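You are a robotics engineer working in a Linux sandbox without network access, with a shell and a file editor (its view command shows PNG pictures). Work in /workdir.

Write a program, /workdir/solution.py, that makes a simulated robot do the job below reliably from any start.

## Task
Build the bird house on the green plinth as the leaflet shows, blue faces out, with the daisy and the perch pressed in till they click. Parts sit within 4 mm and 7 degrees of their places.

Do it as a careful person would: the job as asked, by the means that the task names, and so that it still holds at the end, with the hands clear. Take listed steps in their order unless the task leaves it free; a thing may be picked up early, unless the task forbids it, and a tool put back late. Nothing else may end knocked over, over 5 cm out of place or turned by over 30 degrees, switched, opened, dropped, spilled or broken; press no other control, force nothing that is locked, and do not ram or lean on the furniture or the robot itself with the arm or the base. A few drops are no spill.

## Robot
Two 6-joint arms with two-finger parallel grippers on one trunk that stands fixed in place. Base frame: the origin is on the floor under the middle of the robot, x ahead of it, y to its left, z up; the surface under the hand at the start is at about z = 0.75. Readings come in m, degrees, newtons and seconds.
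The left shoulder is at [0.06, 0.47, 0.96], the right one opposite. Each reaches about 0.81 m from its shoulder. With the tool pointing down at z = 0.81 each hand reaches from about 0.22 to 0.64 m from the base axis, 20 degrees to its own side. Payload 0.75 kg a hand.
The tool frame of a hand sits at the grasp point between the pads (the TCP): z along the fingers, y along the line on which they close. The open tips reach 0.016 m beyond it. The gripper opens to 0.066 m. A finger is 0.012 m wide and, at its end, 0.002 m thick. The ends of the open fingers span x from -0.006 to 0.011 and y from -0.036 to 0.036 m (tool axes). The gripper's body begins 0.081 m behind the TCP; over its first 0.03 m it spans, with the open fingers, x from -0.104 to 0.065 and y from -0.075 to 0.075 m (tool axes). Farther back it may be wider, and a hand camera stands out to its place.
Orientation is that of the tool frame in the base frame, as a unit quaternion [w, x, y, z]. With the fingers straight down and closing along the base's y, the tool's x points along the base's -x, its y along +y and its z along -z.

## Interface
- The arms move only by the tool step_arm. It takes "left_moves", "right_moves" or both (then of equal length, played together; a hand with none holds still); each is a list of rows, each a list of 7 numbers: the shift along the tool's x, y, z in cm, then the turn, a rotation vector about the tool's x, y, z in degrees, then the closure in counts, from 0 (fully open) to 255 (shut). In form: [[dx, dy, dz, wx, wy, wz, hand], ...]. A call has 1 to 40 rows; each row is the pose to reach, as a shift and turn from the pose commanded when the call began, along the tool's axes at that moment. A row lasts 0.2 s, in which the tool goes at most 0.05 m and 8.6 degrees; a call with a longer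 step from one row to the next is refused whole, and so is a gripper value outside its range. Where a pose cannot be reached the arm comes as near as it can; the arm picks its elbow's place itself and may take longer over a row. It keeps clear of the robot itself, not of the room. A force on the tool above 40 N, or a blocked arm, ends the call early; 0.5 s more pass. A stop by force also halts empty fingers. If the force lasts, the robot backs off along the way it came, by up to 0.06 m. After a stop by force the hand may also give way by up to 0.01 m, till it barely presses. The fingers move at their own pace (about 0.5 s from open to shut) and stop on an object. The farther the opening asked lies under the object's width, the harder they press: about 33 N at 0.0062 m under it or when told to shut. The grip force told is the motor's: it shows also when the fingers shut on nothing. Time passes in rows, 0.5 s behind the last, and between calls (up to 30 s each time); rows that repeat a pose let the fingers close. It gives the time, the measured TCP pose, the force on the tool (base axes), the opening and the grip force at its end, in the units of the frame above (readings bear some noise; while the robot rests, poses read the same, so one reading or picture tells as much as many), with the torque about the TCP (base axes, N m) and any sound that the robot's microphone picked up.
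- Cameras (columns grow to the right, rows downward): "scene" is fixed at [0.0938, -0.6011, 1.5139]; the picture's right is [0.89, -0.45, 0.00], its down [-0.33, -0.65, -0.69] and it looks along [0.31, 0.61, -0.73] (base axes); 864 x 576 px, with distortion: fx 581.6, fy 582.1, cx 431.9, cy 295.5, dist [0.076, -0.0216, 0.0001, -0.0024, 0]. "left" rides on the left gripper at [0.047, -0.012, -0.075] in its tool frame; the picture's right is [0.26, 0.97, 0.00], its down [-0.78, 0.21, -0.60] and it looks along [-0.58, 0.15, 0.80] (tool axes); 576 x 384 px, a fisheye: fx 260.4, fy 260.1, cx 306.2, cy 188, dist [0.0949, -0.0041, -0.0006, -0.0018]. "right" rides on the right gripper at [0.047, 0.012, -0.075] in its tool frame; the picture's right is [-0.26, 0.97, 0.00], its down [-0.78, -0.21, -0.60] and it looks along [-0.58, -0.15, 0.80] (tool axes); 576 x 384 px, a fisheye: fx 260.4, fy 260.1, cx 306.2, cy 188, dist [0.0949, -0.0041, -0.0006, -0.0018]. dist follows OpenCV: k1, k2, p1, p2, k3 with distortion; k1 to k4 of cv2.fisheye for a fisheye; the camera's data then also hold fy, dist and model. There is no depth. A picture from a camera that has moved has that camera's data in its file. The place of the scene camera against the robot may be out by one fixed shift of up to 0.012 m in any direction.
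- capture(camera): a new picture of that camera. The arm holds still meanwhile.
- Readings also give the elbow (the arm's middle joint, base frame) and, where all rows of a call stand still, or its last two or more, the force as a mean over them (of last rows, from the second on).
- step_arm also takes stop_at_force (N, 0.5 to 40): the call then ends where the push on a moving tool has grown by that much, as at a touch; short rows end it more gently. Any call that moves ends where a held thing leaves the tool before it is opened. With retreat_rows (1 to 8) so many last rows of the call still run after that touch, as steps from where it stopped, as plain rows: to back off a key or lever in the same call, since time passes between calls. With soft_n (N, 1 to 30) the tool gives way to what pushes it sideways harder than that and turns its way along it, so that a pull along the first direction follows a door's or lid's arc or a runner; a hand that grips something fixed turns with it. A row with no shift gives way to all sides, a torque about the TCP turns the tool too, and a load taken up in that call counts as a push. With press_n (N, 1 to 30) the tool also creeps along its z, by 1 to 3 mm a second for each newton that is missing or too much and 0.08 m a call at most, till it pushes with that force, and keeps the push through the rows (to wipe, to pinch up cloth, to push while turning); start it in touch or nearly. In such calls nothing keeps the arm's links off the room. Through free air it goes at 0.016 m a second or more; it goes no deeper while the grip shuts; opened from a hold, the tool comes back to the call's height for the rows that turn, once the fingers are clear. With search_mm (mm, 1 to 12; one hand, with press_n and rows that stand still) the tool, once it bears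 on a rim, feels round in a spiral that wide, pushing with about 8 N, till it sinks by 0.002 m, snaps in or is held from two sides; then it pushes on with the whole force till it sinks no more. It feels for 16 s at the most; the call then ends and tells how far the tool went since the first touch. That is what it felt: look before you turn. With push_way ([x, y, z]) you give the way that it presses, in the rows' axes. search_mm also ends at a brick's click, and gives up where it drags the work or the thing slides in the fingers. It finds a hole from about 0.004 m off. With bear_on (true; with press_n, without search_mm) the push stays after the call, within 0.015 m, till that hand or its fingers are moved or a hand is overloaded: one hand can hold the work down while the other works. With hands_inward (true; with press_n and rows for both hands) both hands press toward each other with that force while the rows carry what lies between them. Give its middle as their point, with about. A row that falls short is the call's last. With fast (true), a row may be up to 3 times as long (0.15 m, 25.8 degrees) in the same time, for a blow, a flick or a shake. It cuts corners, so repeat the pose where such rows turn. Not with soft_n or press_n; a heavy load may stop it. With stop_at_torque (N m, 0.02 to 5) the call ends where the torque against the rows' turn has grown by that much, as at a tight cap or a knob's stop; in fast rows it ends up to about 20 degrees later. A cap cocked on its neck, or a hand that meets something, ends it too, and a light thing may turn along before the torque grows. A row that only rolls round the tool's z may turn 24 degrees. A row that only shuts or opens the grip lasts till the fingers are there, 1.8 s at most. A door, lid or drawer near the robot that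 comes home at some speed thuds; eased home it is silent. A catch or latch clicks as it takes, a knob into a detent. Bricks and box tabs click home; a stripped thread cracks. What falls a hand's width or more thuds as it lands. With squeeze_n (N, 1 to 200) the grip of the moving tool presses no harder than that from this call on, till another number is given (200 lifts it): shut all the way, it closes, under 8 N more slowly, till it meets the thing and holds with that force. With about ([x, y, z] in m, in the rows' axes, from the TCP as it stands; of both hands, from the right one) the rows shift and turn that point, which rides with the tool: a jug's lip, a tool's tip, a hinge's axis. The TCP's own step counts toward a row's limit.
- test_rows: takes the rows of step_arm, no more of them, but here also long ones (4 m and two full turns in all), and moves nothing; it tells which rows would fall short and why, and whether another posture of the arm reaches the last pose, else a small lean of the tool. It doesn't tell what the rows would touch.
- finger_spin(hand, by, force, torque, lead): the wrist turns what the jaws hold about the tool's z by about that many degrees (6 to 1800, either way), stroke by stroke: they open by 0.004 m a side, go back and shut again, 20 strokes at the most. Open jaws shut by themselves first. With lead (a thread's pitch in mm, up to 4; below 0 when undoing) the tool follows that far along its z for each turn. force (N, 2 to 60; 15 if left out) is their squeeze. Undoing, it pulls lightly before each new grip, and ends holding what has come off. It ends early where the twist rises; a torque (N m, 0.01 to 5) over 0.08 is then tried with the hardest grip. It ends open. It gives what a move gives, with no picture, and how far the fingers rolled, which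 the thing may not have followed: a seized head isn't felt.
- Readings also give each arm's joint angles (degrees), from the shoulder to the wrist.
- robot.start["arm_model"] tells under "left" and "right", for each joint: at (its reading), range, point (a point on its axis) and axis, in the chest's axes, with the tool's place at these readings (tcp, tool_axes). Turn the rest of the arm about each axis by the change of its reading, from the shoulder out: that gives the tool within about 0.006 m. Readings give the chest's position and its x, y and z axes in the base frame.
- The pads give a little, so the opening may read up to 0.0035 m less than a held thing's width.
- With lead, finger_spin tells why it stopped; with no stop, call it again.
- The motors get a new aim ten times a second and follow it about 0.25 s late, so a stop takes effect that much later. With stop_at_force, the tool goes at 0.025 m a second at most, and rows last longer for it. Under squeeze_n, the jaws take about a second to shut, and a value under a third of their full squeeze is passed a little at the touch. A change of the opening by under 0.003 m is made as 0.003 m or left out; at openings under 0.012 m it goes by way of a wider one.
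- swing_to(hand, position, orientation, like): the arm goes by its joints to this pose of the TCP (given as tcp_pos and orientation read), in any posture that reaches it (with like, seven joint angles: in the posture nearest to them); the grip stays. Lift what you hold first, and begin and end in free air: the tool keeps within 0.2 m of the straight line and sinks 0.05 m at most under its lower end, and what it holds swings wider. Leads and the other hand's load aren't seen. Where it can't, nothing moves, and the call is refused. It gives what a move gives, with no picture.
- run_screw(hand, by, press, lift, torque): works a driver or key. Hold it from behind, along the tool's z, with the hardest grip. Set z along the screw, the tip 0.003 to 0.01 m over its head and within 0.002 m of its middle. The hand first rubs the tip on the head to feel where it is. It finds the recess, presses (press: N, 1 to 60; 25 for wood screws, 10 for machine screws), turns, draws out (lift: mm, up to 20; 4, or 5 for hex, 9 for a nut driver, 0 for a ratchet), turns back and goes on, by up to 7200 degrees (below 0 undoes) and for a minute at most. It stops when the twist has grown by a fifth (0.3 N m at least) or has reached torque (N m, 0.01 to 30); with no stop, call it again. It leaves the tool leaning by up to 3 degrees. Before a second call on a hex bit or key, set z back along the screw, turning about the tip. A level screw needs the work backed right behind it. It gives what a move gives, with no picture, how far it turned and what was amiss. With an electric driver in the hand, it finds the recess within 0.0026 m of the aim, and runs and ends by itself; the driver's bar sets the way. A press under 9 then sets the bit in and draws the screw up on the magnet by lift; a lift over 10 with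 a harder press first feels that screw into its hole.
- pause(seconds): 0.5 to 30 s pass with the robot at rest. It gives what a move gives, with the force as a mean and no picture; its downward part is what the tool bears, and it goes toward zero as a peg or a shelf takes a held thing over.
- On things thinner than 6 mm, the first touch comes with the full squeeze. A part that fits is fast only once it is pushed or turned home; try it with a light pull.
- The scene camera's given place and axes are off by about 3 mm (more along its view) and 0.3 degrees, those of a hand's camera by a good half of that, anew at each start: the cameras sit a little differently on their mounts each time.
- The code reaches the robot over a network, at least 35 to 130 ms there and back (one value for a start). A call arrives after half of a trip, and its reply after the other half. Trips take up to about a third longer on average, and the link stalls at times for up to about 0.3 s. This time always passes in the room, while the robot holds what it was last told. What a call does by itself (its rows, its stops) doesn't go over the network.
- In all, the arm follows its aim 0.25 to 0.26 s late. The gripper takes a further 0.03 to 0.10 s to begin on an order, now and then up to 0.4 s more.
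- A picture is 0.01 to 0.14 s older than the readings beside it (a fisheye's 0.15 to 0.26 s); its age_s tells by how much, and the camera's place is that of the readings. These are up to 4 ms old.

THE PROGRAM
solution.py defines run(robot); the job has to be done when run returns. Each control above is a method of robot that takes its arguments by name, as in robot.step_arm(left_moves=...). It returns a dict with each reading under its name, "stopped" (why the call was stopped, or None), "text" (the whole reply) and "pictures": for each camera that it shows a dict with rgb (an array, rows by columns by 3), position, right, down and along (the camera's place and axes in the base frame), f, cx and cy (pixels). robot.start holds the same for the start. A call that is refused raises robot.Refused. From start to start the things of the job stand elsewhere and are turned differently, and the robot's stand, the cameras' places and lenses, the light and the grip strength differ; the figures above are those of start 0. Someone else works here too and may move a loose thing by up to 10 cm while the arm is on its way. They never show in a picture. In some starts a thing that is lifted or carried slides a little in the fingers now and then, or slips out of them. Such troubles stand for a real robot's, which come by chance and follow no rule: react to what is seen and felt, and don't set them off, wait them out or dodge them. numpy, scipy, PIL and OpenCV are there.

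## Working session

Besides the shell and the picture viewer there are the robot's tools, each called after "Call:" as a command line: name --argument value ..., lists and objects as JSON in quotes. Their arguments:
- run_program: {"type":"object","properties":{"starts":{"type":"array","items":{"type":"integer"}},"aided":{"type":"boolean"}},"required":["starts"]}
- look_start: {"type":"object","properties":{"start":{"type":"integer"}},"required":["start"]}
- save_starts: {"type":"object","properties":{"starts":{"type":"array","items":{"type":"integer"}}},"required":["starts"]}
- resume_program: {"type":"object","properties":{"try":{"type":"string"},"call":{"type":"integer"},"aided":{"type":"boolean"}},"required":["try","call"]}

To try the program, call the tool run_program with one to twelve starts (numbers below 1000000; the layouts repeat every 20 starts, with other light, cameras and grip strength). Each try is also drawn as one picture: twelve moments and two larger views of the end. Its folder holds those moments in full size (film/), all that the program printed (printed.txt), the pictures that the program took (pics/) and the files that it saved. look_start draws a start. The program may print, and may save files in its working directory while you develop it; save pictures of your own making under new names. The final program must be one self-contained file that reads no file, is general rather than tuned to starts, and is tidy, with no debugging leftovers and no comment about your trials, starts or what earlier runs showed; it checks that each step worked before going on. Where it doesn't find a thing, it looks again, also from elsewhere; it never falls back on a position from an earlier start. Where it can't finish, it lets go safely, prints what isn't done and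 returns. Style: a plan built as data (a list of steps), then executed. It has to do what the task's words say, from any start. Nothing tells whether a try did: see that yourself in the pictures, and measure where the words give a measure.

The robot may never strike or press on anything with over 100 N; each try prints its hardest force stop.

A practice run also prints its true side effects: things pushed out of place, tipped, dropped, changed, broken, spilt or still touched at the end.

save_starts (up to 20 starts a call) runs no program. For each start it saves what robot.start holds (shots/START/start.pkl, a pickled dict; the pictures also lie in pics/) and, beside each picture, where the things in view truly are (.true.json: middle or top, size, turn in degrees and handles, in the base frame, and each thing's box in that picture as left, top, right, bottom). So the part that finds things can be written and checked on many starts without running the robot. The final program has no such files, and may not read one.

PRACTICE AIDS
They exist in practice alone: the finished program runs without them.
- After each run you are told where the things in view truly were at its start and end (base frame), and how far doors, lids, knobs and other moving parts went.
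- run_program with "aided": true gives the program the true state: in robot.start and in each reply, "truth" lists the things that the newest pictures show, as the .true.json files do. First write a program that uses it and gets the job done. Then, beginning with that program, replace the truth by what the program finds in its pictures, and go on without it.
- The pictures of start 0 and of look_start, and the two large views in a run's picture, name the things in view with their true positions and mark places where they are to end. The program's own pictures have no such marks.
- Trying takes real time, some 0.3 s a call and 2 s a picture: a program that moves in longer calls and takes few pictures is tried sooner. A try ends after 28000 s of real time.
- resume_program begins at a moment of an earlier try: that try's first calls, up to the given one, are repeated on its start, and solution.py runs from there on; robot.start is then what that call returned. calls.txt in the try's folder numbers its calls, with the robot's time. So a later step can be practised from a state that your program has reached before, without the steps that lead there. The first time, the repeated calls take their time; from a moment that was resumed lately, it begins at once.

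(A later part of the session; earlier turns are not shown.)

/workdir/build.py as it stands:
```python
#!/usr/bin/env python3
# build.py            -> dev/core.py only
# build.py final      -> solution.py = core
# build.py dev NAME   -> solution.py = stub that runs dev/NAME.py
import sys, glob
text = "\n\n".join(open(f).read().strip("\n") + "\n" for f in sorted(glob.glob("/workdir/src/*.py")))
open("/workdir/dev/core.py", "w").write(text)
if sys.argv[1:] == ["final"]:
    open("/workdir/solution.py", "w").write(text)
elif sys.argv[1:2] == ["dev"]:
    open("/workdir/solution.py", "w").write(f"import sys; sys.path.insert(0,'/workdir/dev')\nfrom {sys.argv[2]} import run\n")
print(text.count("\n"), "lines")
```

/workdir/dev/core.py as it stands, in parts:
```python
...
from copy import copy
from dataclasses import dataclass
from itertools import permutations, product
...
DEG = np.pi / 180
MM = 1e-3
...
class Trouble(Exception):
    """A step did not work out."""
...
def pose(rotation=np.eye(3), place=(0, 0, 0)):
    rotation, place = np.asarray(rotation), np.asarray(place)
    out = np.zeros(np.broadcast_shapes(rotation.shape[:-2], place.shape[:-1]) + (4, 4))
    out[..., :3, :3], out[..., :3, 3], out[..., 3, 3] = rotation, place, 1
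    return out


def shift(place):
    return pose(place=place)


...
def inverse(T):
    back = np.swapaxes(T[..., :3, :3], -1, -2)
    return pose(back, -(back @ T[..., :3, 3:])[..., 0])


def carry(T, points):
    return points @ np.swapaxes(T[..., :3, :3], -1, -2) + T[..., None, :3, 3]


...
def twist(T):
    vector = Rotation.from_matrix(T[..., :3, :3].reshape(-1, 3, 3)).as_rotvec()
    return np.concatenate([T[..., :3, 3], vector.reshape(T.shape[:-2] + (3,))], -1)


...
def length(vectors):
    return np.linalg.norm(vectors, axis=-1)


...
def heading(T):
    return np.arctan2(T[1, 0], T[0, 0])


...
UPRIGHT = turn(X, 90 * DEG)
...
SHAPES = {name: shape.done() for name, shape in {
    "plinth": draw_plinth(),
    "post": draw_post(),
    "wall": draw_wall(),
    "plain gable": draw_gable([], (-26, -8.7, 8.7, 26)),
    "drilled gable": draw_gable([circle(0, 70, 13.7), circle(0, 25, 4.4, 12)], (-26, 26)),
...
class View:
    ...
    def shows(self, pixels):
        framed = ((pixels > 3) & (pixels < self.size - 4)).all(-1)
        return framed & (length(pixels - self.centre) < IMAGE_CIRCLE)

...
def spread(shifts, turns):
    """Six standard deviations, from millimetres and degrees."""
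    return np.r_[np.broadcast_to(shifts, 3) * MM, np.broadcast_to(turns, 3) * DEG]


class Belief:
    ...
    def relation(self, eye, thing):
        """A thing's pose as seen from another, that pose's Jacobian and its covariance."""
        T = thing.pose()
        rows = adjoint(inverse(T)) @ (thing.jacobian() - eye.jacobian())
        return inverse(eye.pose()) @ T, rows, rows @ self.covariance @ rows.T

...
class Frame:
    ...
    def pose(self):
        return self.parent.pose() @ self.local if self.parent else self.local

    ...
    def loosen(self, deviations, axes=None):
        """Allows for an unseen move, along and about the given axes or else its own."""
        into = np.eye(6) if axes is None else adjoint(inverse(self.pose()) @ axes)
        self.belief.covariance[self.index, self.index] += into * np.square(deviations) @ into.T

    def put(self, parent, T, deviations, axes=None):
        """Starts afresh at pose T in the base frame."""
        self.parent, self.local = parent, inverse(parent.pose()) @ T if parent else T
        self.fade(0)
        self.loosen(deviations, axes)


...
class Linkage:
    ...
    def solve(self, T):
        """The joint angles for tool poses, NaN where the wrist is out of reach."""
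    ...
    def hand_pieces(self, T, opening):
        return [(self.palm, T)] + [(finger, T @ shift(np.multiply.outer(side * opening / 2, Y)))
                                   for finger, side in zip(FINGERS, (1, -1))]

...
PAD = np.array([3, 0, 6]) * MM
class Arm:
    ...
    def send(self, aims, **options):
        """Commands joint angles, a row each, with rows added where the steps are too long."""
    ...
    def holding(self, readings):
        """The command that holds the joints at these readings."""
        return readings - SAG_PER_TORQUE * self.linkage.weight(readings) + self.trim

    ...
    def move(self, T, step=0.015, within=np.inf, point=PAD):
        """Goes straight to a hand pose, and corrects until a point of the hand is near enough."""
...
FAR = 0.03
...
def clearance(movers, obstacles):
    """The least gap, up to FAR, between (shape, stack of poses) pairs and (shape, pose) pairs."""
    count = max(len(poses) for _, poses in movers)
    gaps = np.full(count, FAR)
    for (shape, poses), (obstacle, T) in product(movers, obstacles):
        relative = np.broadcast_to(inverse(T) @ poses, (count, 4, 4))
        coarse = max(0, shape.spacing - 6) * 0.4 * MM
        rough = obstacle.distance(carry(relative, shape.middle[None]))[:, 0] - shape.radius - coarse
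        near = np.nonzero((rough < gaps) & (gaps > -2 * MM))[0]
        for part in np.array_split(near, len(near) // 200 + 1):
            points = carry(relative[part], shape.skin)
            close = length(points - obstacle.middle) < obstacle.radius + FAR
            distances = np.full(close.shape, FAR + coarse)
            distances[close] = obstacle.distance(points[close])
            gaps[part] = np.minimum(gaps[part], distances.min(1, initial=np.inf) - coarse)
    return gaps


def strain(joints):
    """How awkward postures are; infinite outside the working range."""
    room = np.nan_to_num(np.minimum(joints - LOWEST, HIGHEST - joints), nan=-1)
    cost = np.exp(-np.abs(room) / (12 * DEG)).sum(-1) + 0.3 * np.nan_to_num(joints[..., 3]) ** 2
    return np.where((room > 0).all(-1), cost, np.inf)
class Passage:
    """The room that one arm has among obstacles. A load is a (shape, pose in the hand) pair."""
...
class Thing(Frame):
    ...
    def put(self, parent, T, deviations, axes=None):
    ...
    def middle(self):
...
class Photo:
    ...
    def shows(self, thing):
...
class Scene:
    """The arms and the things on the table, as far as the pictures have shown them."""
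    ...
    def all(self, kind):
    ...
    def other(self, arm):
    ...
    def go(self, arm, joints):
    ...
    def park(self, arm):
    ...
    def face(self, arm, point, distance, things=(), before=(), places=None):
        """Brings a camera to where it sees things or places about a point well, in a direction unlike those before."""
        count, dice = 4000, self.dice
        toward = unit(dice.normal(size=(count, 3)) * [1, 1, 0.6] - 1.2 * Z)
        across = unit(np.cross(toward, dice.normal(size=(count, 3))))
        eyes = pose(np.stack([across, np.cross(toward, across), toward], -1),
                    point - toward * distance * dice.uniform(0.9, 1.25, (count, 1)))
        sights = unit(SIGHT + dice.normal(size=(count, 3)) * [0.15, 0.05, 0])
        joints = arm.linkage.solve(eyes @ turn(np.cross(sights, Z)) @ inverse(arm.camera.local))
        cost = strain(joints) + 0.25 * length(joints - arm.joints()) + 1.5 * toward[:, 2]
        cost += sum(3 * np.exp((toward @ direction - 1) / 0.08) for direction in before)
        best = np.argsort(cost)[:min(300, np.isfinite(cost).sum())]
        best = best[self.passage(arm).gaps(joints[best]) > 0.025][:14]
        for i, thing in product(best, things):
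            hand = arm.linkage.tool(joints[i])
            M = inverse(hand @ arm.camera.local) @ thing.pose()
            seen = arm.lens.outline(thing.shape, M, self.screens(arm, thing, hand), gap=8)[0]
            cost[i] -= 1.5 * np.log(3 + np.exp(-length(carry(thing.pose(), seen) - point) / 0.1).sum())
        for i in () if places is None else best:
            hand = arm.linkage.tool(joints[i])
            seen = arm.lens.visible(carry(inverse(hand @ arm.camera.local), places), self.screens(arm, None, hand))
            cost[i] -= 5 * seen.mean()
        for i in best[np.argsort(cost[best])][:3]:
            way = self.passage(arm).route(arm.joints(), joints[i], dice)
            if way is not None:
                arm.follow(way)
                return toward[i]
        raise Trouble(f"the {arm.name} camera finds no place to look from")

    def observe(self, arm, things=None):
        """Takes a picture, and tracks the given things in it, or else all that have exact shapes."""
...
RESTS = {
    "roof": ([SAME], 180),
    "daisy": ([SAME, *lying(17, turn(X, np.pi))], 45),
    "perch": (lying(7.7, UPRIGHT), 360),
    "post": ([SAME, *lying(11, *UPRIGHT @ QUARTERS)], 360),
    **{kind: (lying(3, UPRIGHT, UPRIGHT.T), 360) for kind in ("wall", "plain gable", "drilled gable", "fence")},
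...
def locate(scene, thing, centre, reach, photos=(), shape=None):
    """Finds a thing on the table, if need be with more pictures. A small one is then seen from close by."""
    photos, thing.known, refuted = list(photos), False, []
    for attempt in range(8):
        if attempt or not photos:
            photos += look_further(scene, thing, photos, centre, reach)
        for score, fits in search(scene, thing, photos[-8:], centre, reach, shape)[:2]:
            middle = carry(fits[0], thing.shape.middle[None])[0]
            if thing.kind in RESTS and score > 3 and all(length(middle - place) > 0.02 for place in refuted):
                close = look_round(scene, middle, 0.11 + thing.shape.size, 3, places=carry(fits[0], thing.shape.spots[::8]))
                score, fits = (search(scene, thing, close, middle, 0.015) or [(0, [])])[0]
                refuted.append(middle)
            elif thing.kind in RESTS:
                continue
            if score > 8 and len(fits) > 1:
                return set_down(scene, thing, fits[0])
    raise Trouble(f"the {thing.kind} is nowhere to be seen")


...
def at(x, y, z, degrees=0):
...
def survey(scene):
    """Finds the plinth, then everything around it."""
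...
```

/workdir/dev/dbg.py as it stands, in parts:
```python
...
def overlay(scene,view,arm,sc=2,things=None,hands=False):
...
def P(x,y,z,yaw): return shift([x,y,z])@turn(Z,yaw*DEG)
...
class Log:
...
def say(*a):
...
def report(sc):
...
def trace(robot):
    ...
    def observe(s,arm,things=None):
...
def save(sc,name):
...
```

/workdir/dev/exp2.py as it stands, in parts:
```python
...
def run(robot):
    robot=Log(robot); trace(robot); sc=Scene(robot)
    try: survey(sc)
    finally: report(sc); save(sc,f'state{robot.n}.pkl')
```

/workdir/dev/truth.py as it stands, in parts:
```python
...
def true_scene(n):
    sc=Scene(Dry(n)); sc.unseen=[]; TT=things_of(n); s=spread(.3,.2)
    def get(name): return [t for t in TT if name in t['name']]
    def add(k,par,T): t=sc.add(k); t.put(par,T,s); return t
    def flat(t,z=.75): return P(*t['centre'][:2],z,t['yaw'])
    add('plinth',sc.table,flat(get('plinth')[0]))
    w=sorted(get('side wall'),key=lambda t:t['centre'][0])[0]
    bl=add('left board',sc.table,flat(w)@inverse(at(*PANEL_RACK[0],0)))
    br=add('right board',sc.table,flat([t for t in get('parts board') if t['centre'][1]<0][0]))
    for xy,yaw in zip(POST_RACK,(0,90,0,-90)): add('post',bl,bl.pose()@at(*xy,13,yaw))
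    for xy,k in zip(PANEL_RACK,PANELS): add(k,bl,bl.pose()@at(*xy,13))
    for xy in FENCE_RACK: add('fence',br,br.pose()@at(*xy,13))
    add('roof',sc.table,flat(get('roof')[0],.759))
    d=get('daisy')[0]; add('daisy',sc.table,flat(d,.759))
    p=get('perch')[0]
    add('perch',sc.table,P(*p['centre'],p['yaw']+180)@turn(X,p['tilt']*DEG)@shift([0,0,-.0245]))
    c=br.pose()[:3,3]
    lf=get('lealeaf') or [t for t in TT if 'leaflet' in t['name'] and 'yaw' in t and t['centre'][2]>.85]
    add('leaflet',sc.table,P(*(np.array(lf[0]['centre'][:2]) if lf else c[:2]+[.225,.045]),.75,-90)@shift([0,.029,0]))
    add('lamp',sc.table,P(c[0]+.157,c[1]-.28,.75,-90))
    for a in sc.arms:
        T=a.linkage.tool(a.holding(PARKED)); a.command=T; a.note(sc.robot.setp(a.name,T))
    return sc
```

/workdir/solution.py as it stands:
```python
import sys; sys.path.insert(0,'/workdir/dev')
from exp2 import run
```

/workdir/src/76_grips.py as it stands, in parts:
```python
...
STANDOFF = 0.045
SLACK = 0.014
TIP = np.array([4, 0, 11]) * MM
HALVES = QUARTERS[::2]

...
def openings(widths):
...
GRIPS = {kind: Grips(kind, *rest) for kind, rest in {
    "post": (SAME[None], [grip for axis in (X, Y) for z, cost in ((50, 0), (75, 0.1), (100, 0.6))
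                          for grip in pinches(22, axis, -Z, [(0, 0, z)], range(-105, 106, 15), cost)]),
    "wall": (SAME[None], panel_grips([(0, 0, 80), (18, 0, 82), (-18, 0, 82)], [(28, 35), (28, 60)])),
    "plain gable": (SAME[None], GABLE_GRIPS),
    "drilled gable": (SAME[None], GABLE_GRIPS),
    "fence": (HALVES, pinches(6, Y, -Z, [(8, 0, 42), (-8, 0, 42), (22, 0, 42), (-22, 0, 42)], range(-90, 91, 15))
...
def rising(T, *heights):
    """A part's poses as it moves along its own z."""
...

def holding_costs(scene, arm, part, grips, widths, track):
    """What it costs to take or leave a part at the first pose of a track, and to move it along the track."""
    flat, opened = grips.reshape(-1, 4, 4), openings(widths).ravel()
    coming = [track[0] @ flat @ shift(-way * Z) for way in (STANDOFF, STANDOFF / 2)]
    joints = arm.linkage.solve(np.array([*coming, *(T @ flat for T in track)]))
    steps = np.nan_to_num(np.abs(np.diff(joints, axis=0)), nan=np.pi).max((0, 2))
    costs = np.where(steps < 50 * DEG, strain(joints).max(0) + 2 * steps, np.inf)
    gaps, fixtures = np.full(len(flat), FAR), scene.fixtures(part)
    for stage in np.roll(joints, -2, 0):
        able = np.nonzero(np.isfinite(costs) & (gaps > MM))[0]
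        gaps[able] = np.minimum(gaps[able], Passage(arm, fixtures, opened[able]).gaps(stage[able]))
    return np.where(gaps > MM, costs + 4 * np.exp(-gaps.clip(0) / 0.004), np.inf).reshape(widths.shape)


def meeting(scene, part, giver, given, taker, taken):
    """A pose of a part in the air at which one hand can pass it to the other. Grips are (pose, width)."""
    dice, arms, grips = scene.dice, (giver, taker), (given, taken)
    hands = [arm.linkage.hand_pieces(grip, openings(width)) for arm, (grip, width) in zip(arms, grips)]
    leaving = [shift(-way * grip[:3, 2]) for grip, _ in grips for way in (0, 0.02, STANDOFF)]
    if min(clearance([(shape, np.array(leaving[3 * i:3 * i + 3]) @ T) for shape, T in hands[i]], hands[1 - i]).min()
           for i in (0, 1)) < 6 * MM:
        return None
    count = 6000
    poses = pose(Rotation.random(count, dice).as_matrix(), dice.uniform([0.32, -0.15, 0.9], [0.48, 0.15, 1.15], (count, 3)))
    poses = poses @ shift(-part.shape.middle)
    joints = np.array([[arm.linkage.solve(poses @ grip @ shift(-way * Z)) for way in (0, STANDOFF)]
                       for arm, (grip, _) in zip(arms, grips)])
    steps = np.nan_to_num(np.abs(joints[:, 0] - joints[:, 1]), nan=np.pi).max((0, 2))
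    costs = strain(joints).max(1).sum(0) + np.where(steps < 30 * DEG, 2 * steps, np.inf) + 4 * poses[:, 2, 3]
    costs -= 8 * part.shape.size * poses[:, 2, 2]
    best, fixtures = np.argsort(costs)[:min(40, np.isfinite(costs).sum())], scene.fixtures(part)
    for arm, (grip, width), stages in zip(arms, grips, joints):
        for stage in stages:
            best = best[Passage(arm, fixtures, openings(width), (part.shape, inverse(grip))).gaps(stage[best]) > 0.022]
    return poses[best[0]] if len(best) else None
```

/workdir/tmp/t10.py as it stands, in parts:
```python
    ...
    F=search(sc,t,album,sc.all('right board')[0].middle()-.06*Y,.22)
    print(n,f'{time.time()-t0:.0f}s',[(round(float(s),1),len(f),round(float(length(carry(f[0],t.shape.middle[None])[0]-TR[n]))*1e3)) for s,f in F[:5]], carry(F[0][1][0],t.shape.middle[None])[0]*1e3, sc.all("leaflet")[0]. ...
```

```bash
cd /workdir; sed -i 's/@shift(\[0,.029,0\])/@shift([0,.004,0])/' dev/truth.py
python3 - <<'EOF'
s=open('src/76_grips.py').read()
i=s.index('def meeting(')
s=s[:i]+'''def elbow_room(giver, given, taker, grips, widths):
    """The gaps between a hand at one grip of a part and the other hand at each of many, also as either backs away."""
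    grip, width = given
    held = [giver.linkage.hand_pieces(grip @ shift(-way * Z), openings(width)) for way in (0, 0.02)]
    gaps = np.full(len(grips), FAR)
    for way, pieces in ((0, held[0]), (0.02, held[0]), (STANDOFF, held[0]), (0, held[1])):
        able = np.nonzero(gaps > 5 * MM)[0]
        hands = taker.linkage.hand_pieces(grips[able] @ shift(-way * Z), openings(widths[able]))
        gaps[able] = np.minimum(gaps[able], clearance(hands, pieces))
    return gaps


def meeting(scene, part, arms, holds):
    """The cost and pose of a part in the air where two arms can have it by their (grip, width)."""
    dice, count = scene.dice, 6000
    places = dice.uniform([0.32, -0.15, 0.9], [0.48, 0.15, 1.15], (count, 3))
    poses = pose(Rotation.random(count, dice).as_matrix(), places) @ shift(-part.shape.middle)
    joints = np.array([[arm.linkage.solve(poses @ grip @ shift(-way * Z)) for way in (0, STANDOFF)]
                       for arm, (grip, _) in zip(arms, holds)])
    steps = np.nan_to_num(np.abs(joints[:, 0] - joints[:, 1]), nan=np.pi).max((0, 2))
    costs = strain(joints).max(1).sum(0) + np.where(steps < 30 * DEG, 2 * steps, np.inf)
    costs += 4 * (places[:, 2] - 1) + 8 * part.shape.size * (1 - poses[:, 2, 2])
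    best, fixtures = np.argsort(costs)[:min(40, np.isfinite(costs).sum())], scene.fixtures(part)
    for arm, (grip, width), stages in zip(arms, holds, joints):
        for stage in stages:
            best = best[Passage(arm, fixtures, openings(width), (part.shape, inverse(grip))).gaps(stage[best]) > 0.022]
    return (costs[best[0]], poses[best[0]]) if len(best) else (np.inf, None)


@dataclass
class Way:
    """How a part gets to its seat: one arm holds it so, and may have to pass it to the other."""
    cost: float
    part: Thing = None
    arm: Arm = None
    hold: tuple = None
    next_hold: tuple = None
    meeting: np.ndarray = None


def passing(scene, offer, needs):
    """The best way to go on from an offer by a hand-over. Needs are the other arm's costs for each row of grips."""
    grips, taker = GRIPS[offer.part.kind], scene.other(offer.arm)
    rows = np.nonzero(np.isfinite(needs))[0]
    poses, widths = grips.poses[rows].reshape(-1, 4, 4), grips.widths[rows].ravel()
    gaps = elbow_room(offer.arm, offer.hold, taker, poses, widths)
    costs = np.repeat(needs[rows], len(grips.symmetries)) + np.where(gaps > 5 * MM, 6 * np.exp(-gaps / 0.008), np.inf)
    best = Way(np.inf)
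    for i in np.argsort(costs)[:min(8, np.isfinite(costs).sum())]:
        if offer.cost + costs[i] + HAND_OVER < best.cost - 1:
            cost, T = meeting(scene, offer.part, (offer.arm, taker), (offer.hold, (poses[i], widths[i])))
            way = replace(offer, cost=offer.cost + costs[i] + HAND_OVER + cost / 2, next_hold=(poses[i], widths[i]), meeting=T)
            best = min(best, way, key=lambda w: w.cost)
    return best


def seating_costs(scene, arm, part, track):
    grips = GRIPS[part.kind]
    return (holding_costs(scene, arm, part, grips.poses, grips.widths, track) + grips.costs).min(1)


def way_from_table(scene, parts, track):
    """The best way for one of several like parts to get to the seat where a track begins."""
    grips, best, offers = GRIPS[parts[0].kind], Way(np.inf), []
    needs = {arm: seating_costs(scene, arm, parts[0], track) for arm in scene.arms}
    for part, arm in product(parts, scene.arms):
        costs = holding_costs(scene, arm, part, grips.poses, grips.widths, lifting(part))
        for index in zip(*np.nonzero(np.isfinite(costs))):
            offer = Way(costs[index], part, arm, (grips.poses[index], grips.widths[index]))
            best = min(best, replace(offer, cost=offer.cost + needs[arm][index[0]]), key=lambda w: w.cost)
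            offers.append(replace(offer, cost=offer.cost + grips.costs[index] / 2))
    for offer in sorted(offers, key=lambda w: w.cost + needs[scene.other(w.arm)].min())[:60]:
        if offer.cost + needs[scene.other(offer.arm)].min() + HAND_OVER < best.cost - 1:
            best = min(best, passing(scene, offer, needs[scene.other(offer.arm)]), key=lambda w: w.cost)
    return best
'''
s=s.replace('''def holding_costs(''','''def lifting(part):
    return shift(np.outer([0, 0.03], Z)) @ part.pose()


def holding_costs(''').replace('SLACK = 0.014\n','SLACK = 0.014\nHAND_OVER = 3.0\n')
open('src/76_grips.py','w').write(s)
import sys; sys.path.insert(0,'tmp'); from ed import sub
sub('00','from dataclasses import dataclass','from dataclasses import dataclass, replace')
sub('65','''    count = max(len(poses) for _, poses in movers)
''','''    count = max(len(poses) for _, poses in movers)
''')
EOF
./build.py; cat > tmp/p2.py <<'EOF'
import sys,time; sys.path.insert(0,'dev')
from truth import *
GAB=at(0,-35,26)
SEATS=[('post',at(-50,65,6,-90),20),('post',at(50,65,6,180),20),('post',at(-50,-35,6,0),20),('post',at(50,-35,6,90),20),
('wall',at(-50,15,26,-90),95),('wall',at(50,15,26,90),95),('plain gable',at(0,65,26,180),95),('drilled gable',GAB,95),
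('perch',GAB@at(0,2,25)@UPRIGHT,10),('daisy',GAB@at(0,2,70)@UPRIGHT,10),('fence',at(-56,-71,14),14),('fence',at(56,-71,14),14),('roof',at(0,15,107),40)]
def desc(part,h):
    g=h[0]; p=(g@np.r_[PAD,1])[:3]*1e3
    return f'{np.degrees(np.arccos(-g[2,2])):.0f}@{p[2]:.0f}'+('' if h[1]<.055 else 'E')
for arg in sys.argv[1:]:
    n=int(arg.split(':')[0]); sc=true_scene(n); pl=sc.all('plinth')[0]
    if ':' in arg:
        x,y,yaw=map(float,arg.split(':')[1].split(',')); pl.put(sc.table,P(x,y,.75,yaw),spread(.1,.1))
    out=[]; t0=time.time()
    for k,T,trav in SEATS:
        parts=[t for t in sc.all(k) if t.parent is not pl]
        track=rising(pl.pose()@T,0,trav*MM/2,trav*MM+.012)
        w=way_from_table(sc,parts,track)
        if w.part is None: out.append(k[:4]+' NONE'); parts[0].put(pl,pl.pose()@T,spread(.1,.1)); continue
        out.append(f"{k[:4]} {w.cost:.1f} {w.arm.name[0]}{desc(w.part,w.hold)}"+(f'>{desc(w.part,w.next_hold)}' if w.next_hold else ''))
        w.part.put(pl,pl.pose()@T,spread(.1,.1))
    print(arg,(pl.middle()[:2]*1e3).round(),round(heading(pl.pose())/DEG),f'{time.time()-t0:.0f}s',' | '.join(out),flush=True)
EOF
(python3 tmp/p2.py 0 3 4 5 6 > tmp/o1.txt 2>&1 &  python3 tmp/p2.py 8 13 17 19 11 > tmp/o2.txt 2>&1; wait); cat tmp/o1.txt tmp/o2.txt
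```

```text
1516 lines
0 [429.  44.] -77 7s post 0.8 l15@75 | post 1.4 l30@75 | post 0.7 l0@50 | post 1.2 l15@75 | wall 1.1 l15@80 | wall 3.6 l45@82 | plai 1.2 l30@132 | dril 0.9 l30@132 | perc 7.4 r60@44 | dais 4.7 r0@18 | fenc 3.7 r30@42E | fenc 1.8 r30@42 | roof 1.7 r45@95
3 [495.  50.] -90 7s post 1.4 l30@75 | post NONE | post 0.8 l15@75 | post 1.7 l30@75 | wall 1.3 l30@82 | wall 3.6 l45@82 | plai 2.5 l45@112 | dril 1.0 l30@132 | perc NONE | dais 5.3 r20@18 | fenc 5.3 r0@42>60@42 | fenc 2.0 r30@42 | roof 3.3 r60@94
4 [ 395. -100.] -90 7s post 1.1 r30@75 | post 1.1 r30@75 | post 1.1 l15@75 | post 2.2 r45@75 | wall 3.2 l45@82 | wall 5.7 l50@60>15@80 | plai 2.9 l45@112 | dril 1.4 l45@132 | perc NONE | dais 4.5 r10@18 | fenc 2.9 r30@42E | fenc 2.1 r30@42 | roof 0.6 r15@97
5 [406.  62.] -96 11s post 0.8 l15@75 | post 1.3 l30@75 | post 0.6 l0@75 | post 0.7 l15@75 | wall 1.0 l15@80 | wall 1.8 l30@82 | plai 1.2 l45@132 | dril 0.8 l15@132 | perc 8.8 r120@14>60@44 | dais 5.1 r20@18 | fenc 5.4 r15@42>45@42 | fenc 2.0 r30@42 | roof 3.4 r60@94
6 [489. -10.] -87 7s post 2.2 l30@75 | post 7.3 l15@100>60@50 | post 1.1 l15@75 | post 3.7 l30@100 | wall 1.9 l30@80 | wall 6.4 l50@60>30@80 | plai 3.7 l60@132 | dril 1.2 l45@132 | perc 5.0 r60@44 | dais 4.7 r0@18 | fenc 3.9 r30@42E | fenc 1.8 r30@42 | roof 2.1 r45@95
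8 [377.   2.] -93 7s post 0.8 l15@75 | post 1.6 l30@75 | post 0.6 l0@75 | post 1.4 l15@100 | wall 1.2 l15@80 | wall 2.9 l30@80 | plai 1.2 l45@132 | dril 0.9 l30@132 | perc 2.7 r45@44 | dais 4.7 r20@18 | fenc 3.3 r30@42E | fenc 2.1 r30@42 | roof 1.2 r30@96
13 [329. 100.] 174 8s post 0.7 l15@75 | post 0.6 l0@75 | post 0.7 l15@75 | post 0.6 l15@75 | wall 1.2 l15@80 | wall 1.8 l0@80 | plai 0.9 l30@132 | dril 0.7 l15@132 | perc 11.4 r70@18>60@43 | dais NONE | fenc NONE | fenc 5.4 r0@42>75@42 | roof 1.0 r30@97
17 [316. -23.] -91 7s post 0.7 l15@75 | post 1.3 l30@75 | post 0.6 l0@75 | post 1.3 l15@100 | wall 1.1 l15@80 | wall 3.4 l45@82 | plai 1.1 l30@132 | dril 0.9 l15@132 | perc NONE | dais 4.5 r0@18 | fenc 3.0 r30@42E | fenc 2.6 r30@42 | roof 0.7 r15@97
19 [367. 108.] -94 8s post 0.6 l0@75 | post 0.7 l15@75 | post 0.6 l0@75 | post 0.7 l15@75 | wall 1.2 l0@80 | wall 1.9 l30@82 | plai 0.9 l30@132 | dril 0.8 l15@132 | perc NONE | dais 5.5 r20@18 | fenc 5.6 r15@42>45@42 | fenc 2.1 r30@42 | roof 4.3 l45@95
11 [393.  -9.] -12 6s post 0.6 l0@75 | post 0.9 l15@75 | post 0.9 l15@75 | post 2.7 l30@75 | wall 1.1 l15@80 | wall 2.3 l30@80 | plai 1.0 l30@132 | dril 1.1 l45@132 | perc NONE | dais 7.2 r40@16 | fenc 1.4 r30@42 | fenc 2.8 r15@42E | roof 1.0 r30@97
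```

```bash
cd /workdir; cat > src/78_handling.py <<'EOF'
# ----------------------------------------------------------------------------------- handling parts

def sight_of(scene, arm, part):
    """Takes a picture that has to show a part about where it is thought to be."""
    photo = scene.observe(arm)
    if not photo.shows(part):
        part.loosen(spread(4, 4))
        photo.matches[part] = scene.track(photo.view, arm, part)
    if not photo.shows(part):
        raise Trouble(f"the {part.kind} is not where it was")


def pinch(scene, arm, part, hold):
    """Closes in on a part, correcting by sight, and shuts the fingers on it."""
    grip, width = hold
    arm.set_opening(openings(width))
    scene.go(arm, arm.linkage.solve(part.pose() @ grip @ shift(-STANDOFF * Z)))
    for way, within in ((0.022, 2 * MM), (0, 1.2 * MM)):
        sight_of(scene, arm, part)
        arm.move(part.pose() @ grip @ shift(-way * Z), 0.01, within)
    arm.set_opening(0)
    if abs(arm.opening + PAD_GIVE - width) > 2.5 * MM:
        raise Trouble(f"the fingers missed the {part.kind}")


def load(arm, part):
    """Notes that a part now goes with a hand, midway between the pads."""
    part.put(arm.hand, part.pose(), spread(1.5, 2), arm.hand.pose())
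    arm.load = part


def let_go(arm, width):
    """Takes the strain out of the arm, opens the fingers and backs away."""
    arm.ease()
    arm.set_opening(openings(width))
    arm.load = None
    arm.move(arm.hand.pose() @ shift(-STANDOFF * Z), 0.01)


def pick_up(scene, way):
    arm, part = way.arm, way.part
    scene.park(scene.other(arm))
    pinch(scene, arm, part, way.hold)
    load(arm, part)
    arm.move(shift(0.03 * Z) @ arm.hand.pose(), 0.008)
    sight_of(scene, arm, part)


def hand_over(scene, way):
    giver, taker, part = way.arm, scene.other(way.arm), way.part
    scene.go(giver, giver.linkage.solve(way.meeting @ inverse(part.local)))
    pinch(scene, taker, part, way.next_hold)
    load(taker, part)
    let_go(giver, way.hold[1])
    sight_of(scene, taker, part)
    scene.park(giver)
EOF
python3 - <<'EOF'
import sys; sys.path.insert(0,'tmp'); from ed import sub
sub('60','''    def set_opening(''','''    def ease(self):
        """Stops pushing: the command goes to where the arm is."""
        self.send([self.holding(self.linkage.read)] * 2)

    def set_opening(''')
sub('60','''PAD = np''','''PAD_GIVE = 1.1 * MM
PAD = np''')
EOF
cat >> dev/dbg.py <<'EOF'
def resume(robot,name):
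    robot=Log(robot); trace(robot); sc=pickle.load(open(name,'rb')); sc.robot=robot
    for a in sc.arms: a.robot=robot
    import re; robot.n=int(re.findall(r'state(\d+)',name)[0]); return sc
def rel(T):
    t=twist(T); return f'{(t[:3]*1e3).round(2)}mm {(t[3:]/DEG).round(2)}deg'
def snap(sc,arm,name,things=None):
    p=sc.observe(arm); cv2.imwrite(f'{name}.png',overlay(sc,p.view,arm,things=things)); return p
EOF
cat > dev/exp3.py <<'EOF'
from dbg import *
def run(robot):
    robot=Log(robot); trace(robot); sc=Scene(robot)
    try:
        survey(sc); report(sc); save(sc,f'state{robot.n}.pkl')
        pl=sc.all('plinth')[0]; seat=at(-50,65,6,-90)
        w=way_from_table(sc,sc.all('post'),rising(pl.pose()@seat,0,.01,.032)); say('way',w.cost,w.arm.name,rel(w.hold[0]))
        pick_up(sc,w); arm,part=w.arm,w.part
        say('in hand vs plan',rel(w.hold[0]@part.local),arm.opening)
        sc.go(arm,arm.linkage.solve(pl.pose()@seat@shift(.035*Z)@inverse(part.local)))
        snap(sc,arm,'own'); say('rel',rel(inverse(pl.pose()@seat)@part.pose()))
        o=sc.other(arm); before=[]
        for i in range(3):
            before.append(sc.face(o,carry(pl.pose()@seat,np.array([[0,0,.025]]))[0],.16,[part,pl],before))
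            snap(sc,o,f'obs{i}'); say('rel',rel(inverse(pl.pose()@seat)@part.pose()),np.sqrt(np.diag(sc.belief.relation(pl,part)[2]))*[1e3,1e3,1e3,57,57,57])
    finally: save(sc,f'state{robot.n}.pkl')
EOF
./build.py dev exp3
```

```text
1579 lines
```

Call:
run_program --starts '[0]' --aided true

```text
start 0: the program crashed; ended at 84 s after 38 calls; force stops 0; side effects: none; picture: runs/016_start0/film.png
truly, at the start (base frame, m): bird house plinth middle [0.429, 0.044, 0.763], turned -77.0 degrees; grooved post middle [0.388, 0.292, 0.82], turned -84.0 degrees; grooved post middle [0.467, 0.3, 0.82], turned 6.0 degrees; grooved post middle [0.394, 0.227, 0.82], turned -84.0 degrees; grooved post middle [0.474, 0.236, 0.82], turned -174.0 degrees; side wall middle [0.343, 0.408, 0.81], turned -84.0 degrees; side wall middle [0.391, 0.413, 0.81], turned -84.0 degrees; drilled gable middle [0.442, 0.418, 0.841], turned -84.0 degrees; plain gable middle [0.487, 0.423, 0.841], turned -84.0 degrees; picket fence middle [0.438, -0.333, 0.792], turned -90.0 degrees; picket fence middle [0.491, -0.333, 0.792], turned -90.0 degrees; pitched roof middle [0.452, -0.173, 0.809], turned -90.0 degrees; daisy ring middle [0.364, -0.285, 0.767], turned -90.0 degrees; perch peg middle [0.351, -0.373, 0.767], turned 79.0 degrees; parts board middle [0.432, -0.233, 0.761], turned -90.0 degrees; leaflet middle [0.65, -0.19, 0.883], turned -90.0 degrees
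truly, at the end (base frame, m): bird house plinth middle [0.429, 0.044, 0.763], turned -77.0 degrees; grooved post middle [0.388, 0.292, 0.82], turned -84.0 degrees; grooved post middle [0.467, 0.3, 0.82], turned 6.0 degrees; grooved post middle [0.394, 0.227, 0.82], turned -84.0 degrees; grooved post middle [0.474, 0.236, 0.82], turned -174.0 degrees; side wall middle [0.343, 0.408, 0.81], turned -84.0 degrees; side wall middle [0.391, 0.413, 0.81], turned -84.0 degrees; drilled gable middle [0.442, 0.418, 0.841], turned -84.0 degrees; plain gable middle [0.487, 0.423, 0.841], turned -84.0 degrees; picket fence middle [0.438, -0.333, 0.792], turned -90.0 degrees; picket fence middle [0.491, -0.333, 0.792], turned -90.0 degrees; pitched roof middle [0.452, -0.173, 0.809], turned -90.0 degrees; daisy ring middle [0.364, -0.285, 0.767], turned -90.0 degrees; perch peg middle [0.351, -0.373, 0.767], turned 79.0 degrees; parts board middle [0.432, -0.233, 0.761], turned -90.0 degrees; leaflet middle [0.65, -0.19, 0.883], turned -90.0 degrees
truly, parts that move: thirty second key slides from 0 (shut) to 2 (open) mm: -0 at the start, -0 to -0 on the way, -0 at the end; sixty second key slides from 0 (shut) to 2 (open) mm: -0 at the start, -0 to -0 on the way, -0 at the end
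Traceback (most recent call last):
  File "/workdir/dev/exp3.py", line 5, in run
    survey(sc); report(sc); save(sc,f'state{robot.n}.pkl')
    ~~~~~~^^^^
  File "/workdir/dev/core.py", line 1344, in survey
    locate(scene, scene.add("roof"), centre - 0.25 * Y, 0.2, photos[right])
    ~~~~~~^^^^^^^^^^^^^^^^^^^^^^^^^^^^^^^^^^^^^^^^^^^^^^^^^^^^^^^^^^^^^^^^^
  File "/workdir/dev/core.py", line 1278, in locate
    close = look_round(scene, middle, 0.11 + thing.shape.size, 3, places=carry(fits[0], thing.shape.spots[::8]))
  File "/workdir/dev/core.py", line 1249, in look_round
    before.append(scene.face(arm, point, distance, things, before, places))
                  ~~~~~~~~~~^^^^^^^^^^^^^^^^^^^^^^^^^^^^^^^^^^^^^^^^^^^^^^
  File "/workdir/dev/core.py", line 1128, in face
    raise Trouble(f"the {arm.name} camera finds no place to look from")
core.Trouble: the right camera finds no place to look from
```

```bash
cd /workdir; python3 - <<'EOF'
import sys; sys.path.insert(0,'tmp'); from ed import sub
sub('72','''            if thing.kind in RESTS and score > 3 and all(length(middle - place) > 0.02 for place in refuted):
''','''            if small and score > 3 and all(length(middle - place) > 0.02 for place in refuted):
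''')
sub('72','''            elif thing.kind in RESTS:
''','''            elif small:
''')
sub('72','''    photos, thing.known, refuted = list(photos), False, []
''','''    photos, thing.known, refuted, small = list(photos), False, [], thing.shape.size < 0.1
''')
sub('70','''                return toward[i]
        raise Trouble''','''                return toward[i]
        if distance < 0.4:
            return self.face(arm, point, 1.3 * distance, things, before, places)
        raise Trouble''')
EOF
./build.py dev exp3; python3 -c "
import sys; sys.path.insert(0,'dev')
from core import *
print({k:round(s.size,3) for k,s in SHAPES.items()})"
```

```text
1581 lines
{'plinth': np.float64(0.128), 'post': np.float64(0.06), 'wall': np.float64(0.064), 'plain gable': np.float64(0.096), 'drilled gable': np.float64(0.096), 'fence': np.float64(0.041), 'daisy': np.float64(0.037), 'perch': np.float64(0.025), 'roof': np.float64(0.118), 'leaflet': np.float64(0.257), 'lamp': np.float64(0.064), 'left board': np.float64(0.184), 'right board': np.float64(0.183)}
```

Call:
run_program --starts '[0]' --aided true

```text
start 0: the program crashed; ended at 203 s after 76 calls; force stops 0; side effects: house post2 is still touched; picture: runs/017_start0/film.png
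truly, at the start (base frame, m): bird house plinth middle [0.429, 0.044, 0.763], turned -77.0 degrees; grooved post middle [0.388, 0.292, 0.82], turned -84.0 degrees; grooved post middle [0.467, 0.3, 0.82], turned 6.0 degrees; grooved post middle [0.394, 0.227, 0.82], turned -84.0 degrees; grooved post middle [0.474, 0.236, 0.82], turned -174.0 degrees; side wall middle [0.343, 0.408, 0.81], turned -84.0 degrees; side wall middle [0.391, 0.413, 0.81], turned -84.0 degrees; drilled gable middle [0.442, 0.418, 0.841], turned -84.0 degrees; plain gable middle [0.487, 0.423, 0.841], turned -84.0 degrees; picket fence middle [0.438, -0.333, 0.792], turned -90.0 degrees; picket fence middle [0.491, -0.333, 0.792], turned -90.0 degrees; pitched roof middle [0.452, -0.173, 0.809], turned -90.0 degrees; daisy ring middle [0.364, -0.285, 0.767], turned -90.0 degrees; perch peg middle [0.351, -0.373, 0.767], turned 79.0 degrees; parts board middle [0.432, -0.233, 0.761], turned -90.0 degrees; leaflet middle [0.65, -0.19, 0.883], turned -90.0 degrees
truly, at the end (base frame, m): bird house plinth middle [0.429, 0.044, 0.763], turned -77.0 degrees; grooved post middle [0.388, 0.292, 0.82], turned -84.0 degrees; grooved post middle [0.467, 0.3, 0.82], turned 6.0 degrees; grooved post middle [0.482, 0.107, 0.848], turned -166.0 degrees; grooved post middle [0.474, 0.236, 0.82], turned -174.0 degrees; side wall middle [0.343, 0.408, 0.81], turned -84.0 degrees; side wall middle [0.391, 0.413, 0.81], turned -84.0 degrees; drilled gable middle [0.442, 0.418, 0.841], turned -84.0 degrees; plain gable middle [0.487, 0.423, 0.841], turned -84.0 degrees; picket fence middle [0.438, -0.333, 0.792], turned -90.0 degrees; picket fence middle [0.491, -0.333, 0.792], turned -90.0 degrees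; pitched roof middle [0.452, -0.173, 0.809], turned -90.0 degrees; daisy ring middle [0.364, -0.285, 0.767], turned -90.0 degrees; perch peg middle [0.351, -0.373, 0.767], turned 79.0 degrees; parts board middle [0.432, -0.233, 0.761], turned -90.0 degrees; parts board middle [0.423, 0.336, 0.765], turned -84.0 degrees
truly, parts that move: thirty second key slides from 0 (shut) to 2 (open) mm: -0 at the start, -0 to -0 on the way, -0 at the end; sixty second key slides from 0 (shut) to 2 (open) mm: -0 at the start, -0 to -0 on the way, -0 at the end
Traceback (most recent call last):
  File "/workdir/dev/exp3.py", line 14, in run
    before.append(sc.face(o,carry(pl.pose()@seat,np.array([[0,0,.025]]))[0],.16,[part,pl],before))
                  ~~~~~~~^^^^^^^^^^^^^^^^^^^^^^^^^^^^^^^^^^^^^^^^^^^^^^^^^^^^^^^^^^^^^^^^^^^^^^^^
  File "/workdir/dev/core.py", line 1126, in face
    arm.follow(way)
    ~~~~~~~~~~^^^^^
  File "/workdir/dev/core.py", line 886, in follow
    self.send([*aims, aims[-1], aims[-1], *([self.holding(wanted[-1])] if relax else [])])
    ~~~~~~~~~^^^^^^^^^^^^^^^^^^^^^^^^^^^^^^^^^^^^^^^^^^^^^^^^^^^^^^^^^^^^^^^^^^^^^^^^^^^^^
  File "/workdir/dev/core.py", line 861, in send
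    raise Trouble(f"the {self.name} arm was held up: {self.reply['stopped'] or 'out of reach'}")
core.Trouble: the right arm was held up: out of reach
```

```bash
cd /workdir; tail -32 runs/017_start0/out.txt | cut -c1-260; python3 - <<'EOF'
import sys; sys.path.insert(0,'dev')
from dbg import *
L=load('runs/017_start0')
n,kw,r=L[-1]; print(r['text'][:1500]); print(len(kw['right_moves']))
EOF
tmp/mk.py tmp/a.png 2 0.8 runs/017_start0/own.png runs/017_start0/obs0.png; ls runs/017_start0
```

```text
[51] l pic leftbo:225/0.93 post:82/0.89 post:114/0.69 post:83/0.93 post:104/0.81 wall:15/0.70 drille:65/0.94 plaing:176/0.74
[53] l pic plinth:106/0.99 leftbo:241/0.82 post:154/0.85 post:140/0.72 post:83/0.96 post:95/0.66 wall:70/0.89 wall:72/0.91 drille:137/0.89
[55] l pic leftbo:182/0.90 post:81/0.92 wall:60/0.78 wall:64/0.91 drille:116/0.81 plaing:126/0.86
[57] l pic plinth:59/0.88 roof:95/0.81 leftbo:231/0.93 post:85/0.77 post:47/0.97 post:79/0.88 post:22/0.93 wall:81/0.73 wall:83/0.87 drille:95/0.89 plaing:181/0.72 rightb:21/0.66
[60] l pic leftbo:188/0.87 post:55/0.93 post:31/0.93 wall:147/0.73 wall:134/0.95 drille:211/0.91 plaing:119/0.70
  plinth         [431.1  41.4 761.4] yaw -77.4 z-axis [-0.  0.  1.]
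  roof           [ 451.8 -176.7  807.9] yaw 89.5 z-axis [-0. -0.  1.]
  left board     [428.7 334.  763.8] yaw -84.7 z-axis [-0. -0.  1.]
  post           [392.7 290.5 819. ] yaw -85.1 z-axis [-0. -0.  1.]
  post           [472.3 298.1 819.1] yaw 5.2 z-axis [0.   0.01 1.  ]
  post           [398.7 225.5 818.9] yaw -85.4 z-axis [ 0. -0.  1.]
  post           [478.4 233.3 819.1] yaw -174.8 z-axis [0. 0. 1.]
  wall           [349.6 407.  808.8] yaw -84.7 z-axis [-0. -0.  1.]
  wall           [397.4 411.4 808.8] yaw -84.7 z-axis [-0. -0.  1.]
  drilled gable  [445.2 415.9 839.3] yaw -84.7 z-axis [-0. -0.  1.]
  plain gable    [493.  420.3 839.3] yaw -84.7 z-axis [-0. -0.  1.]
  right board    [ 431.3 -236.9  759.8] yaw -90.6 z-axis [-0. -0.  1.]
  fence          [ 435.9 -336.8  792.6] yaw -90.5 z-axis [ 0. -0.  1.]
  fence          [ 488.9 -337.3  792.7] yaw -90.4 z-axis [-0. -0.  1.]
  leaflet        [ 651.6 -195.9  879.9] yaw -90.7 z-axis [0. 0. 1.]
  lamp           [ 596.  -530.8  797.8] yaw -90.5 z-axis [0. 0. 1.]
  daisy          [ 361.3 -290.8  771.3] yaw 44.3 z-axis [-0.01 -0.01  1.  ]
  perch          [ 348.4 -376.7  765.6] yaw -97.4 z-axis [-0.99  0.13  0.04]
way 0.7870021165599339 left [ 4.45  0.   80.02]mm [  -0. -165.   -0.]deg
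[63] l pic plinth:148/1.00 roof:65/0.93 leftbo:130/0.85 post:19/0.98 post:114/0.94 post:70/0.90 post:118/0.98 rightb:41/0.80
[65] l pic plinth:155/1.00 roof:50/0.83 leftbo:107/0.94 post:23/0.87 post:98/0.92 post:84/0.87 post:76/0.88 rightb:32/0.82
[70] l pic plinth:56/0.91 roof:22/0.76 leftbo:124/0.92 post:32/0.95 post:123/0.93 post:119/0.94 post:57/0.99 rightb:30/0.93
in hand vs plan [1.43 0.23 0.15]mm [ 0.03 -0.25  0.4 ]deg 0.0211
[72] l pic plinth:165/0.98 roof:24/1.00 leftbo:130/0.97 post:47/0.97 post:119/0.83 post:72/0.98 rightb:33/0.75
rel [ 0.1  -0.04 32.44]mm [-0.03 -0.04  0.03]deg
[75] r pic plinth:324/1.00 leftbo:200/0.88 post:58/0.91 post:46/0.89 post:267/0.16!0.8 post:213/0.98 drille:73/0.77 plaing:21/0.90 rightb:29/0.53
rel [ 0.09 -0.03 32.44]mm [-0.04 -0.04  0.03]deg [0.12 0.18 0.23 0.11 0.1  0.24]
clock: 203.3
left_tcp_pos: [0.4795, 0.1147, 0.867]
left_orientation: [-0.01, 0.988, 0.115, 0.104]
left_ft_force: [0.2, 0.9, -0.7]
left_ft_torque: [-0.03, -0.07, 0.01]
left_width: 0.0211
left_grip_force: 33.0
left_joint angles: [43.9, 40.1, 0.0, 67.1, -11.0, 66.4, -119.1]
left_elbow: [0.232, 0.3041, 1.1511]
right_tcp_pos: [0.3406, -0.0294, 0.8151]
right_orientation: [-0.017, 0.912, -0.106, 0.396]
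right_ft_force: [2.2, 7.5, -4.7]
right_ft_torque: [0.09, 0.04, 0.17]
right_width: 0.0659
right_grip_force: 0.0
right_joint angles: [73.3, 41.3, 0.0, 89.1, -59.4, 55.7, -55.2]
right_elbow: [0.1302, -0.238, 1.1459]
right hand out of reach, approached as far as the arm can: row 6 (row 6: the arm would meet the robot's body; short by 0.017 m and 4.0 degrees)
right joints allow a turn about the tool's z of: [230.0, -120.0]
chest position: [-0.0, -0.0, 0.9599]
chest axes: [[1.0, 0.0, 0.0], [0.0, 1.0, 0.0], [0.0, 0.0, 1.0]]
19
calls.txt
film
film.png
log.pkl
obs0.png
out.txt
own.png
pics
printed.txt
solution.py
state60.pkl
state76.pklbash: tmp/mk.py: Permission denied
```

View /workdir/tmp/a.png

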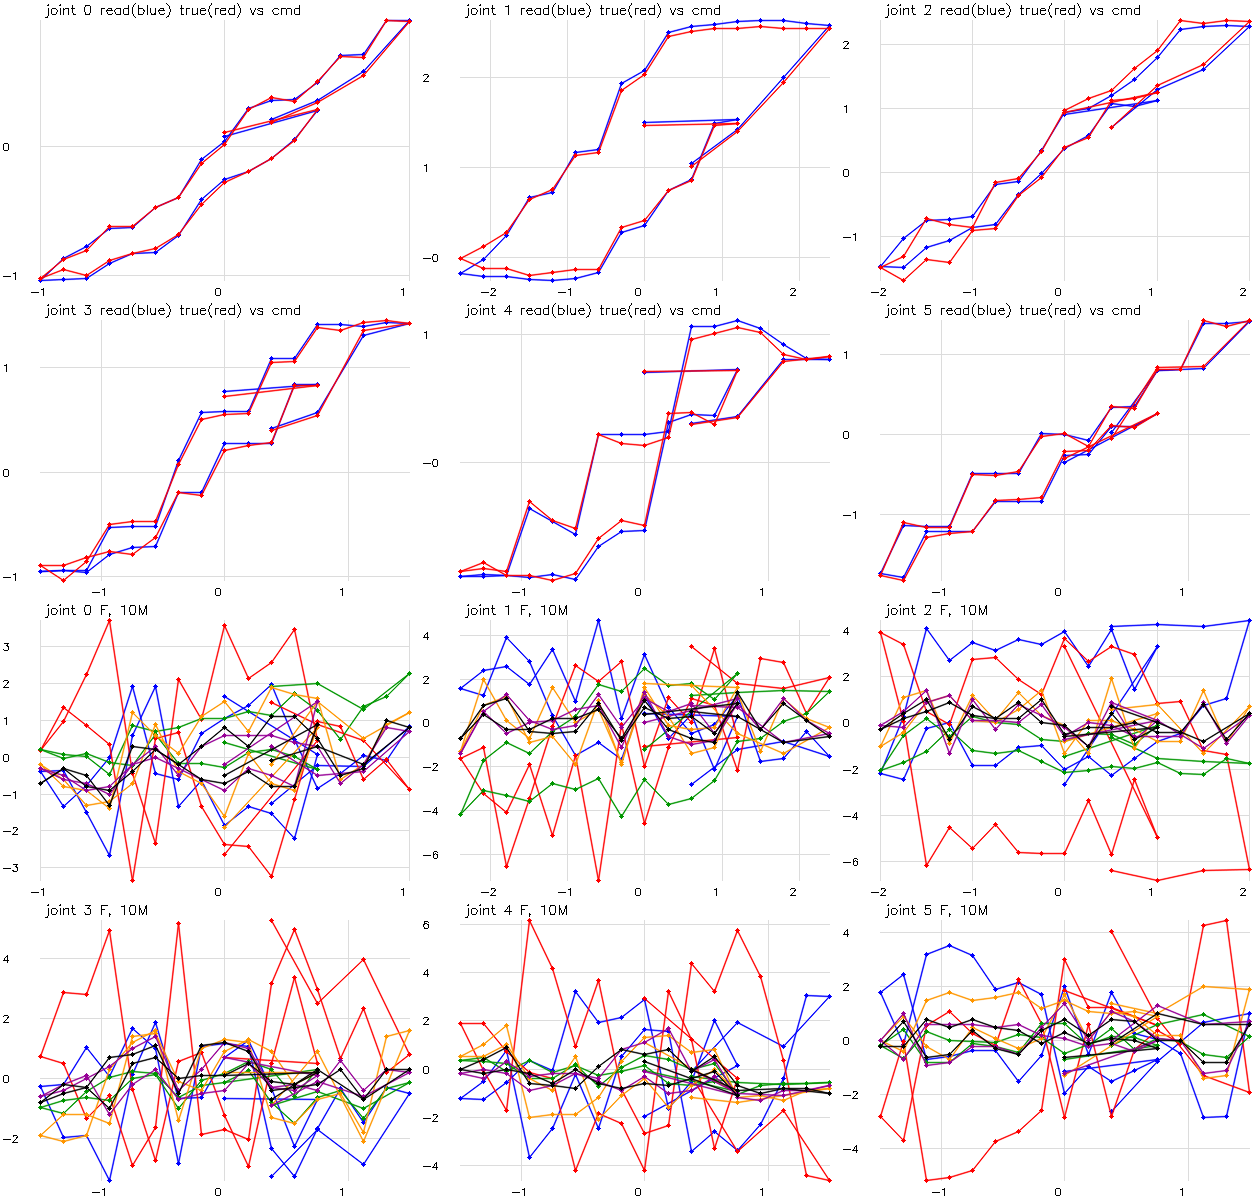

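```bash
cd /workdir; chmod +x tmp/mk.py; tmp/mk.py tmp/a.png 2 0.7 runs/017_start0/own.png runs/017_start0/obs0.png
```

```text
(no output)
```

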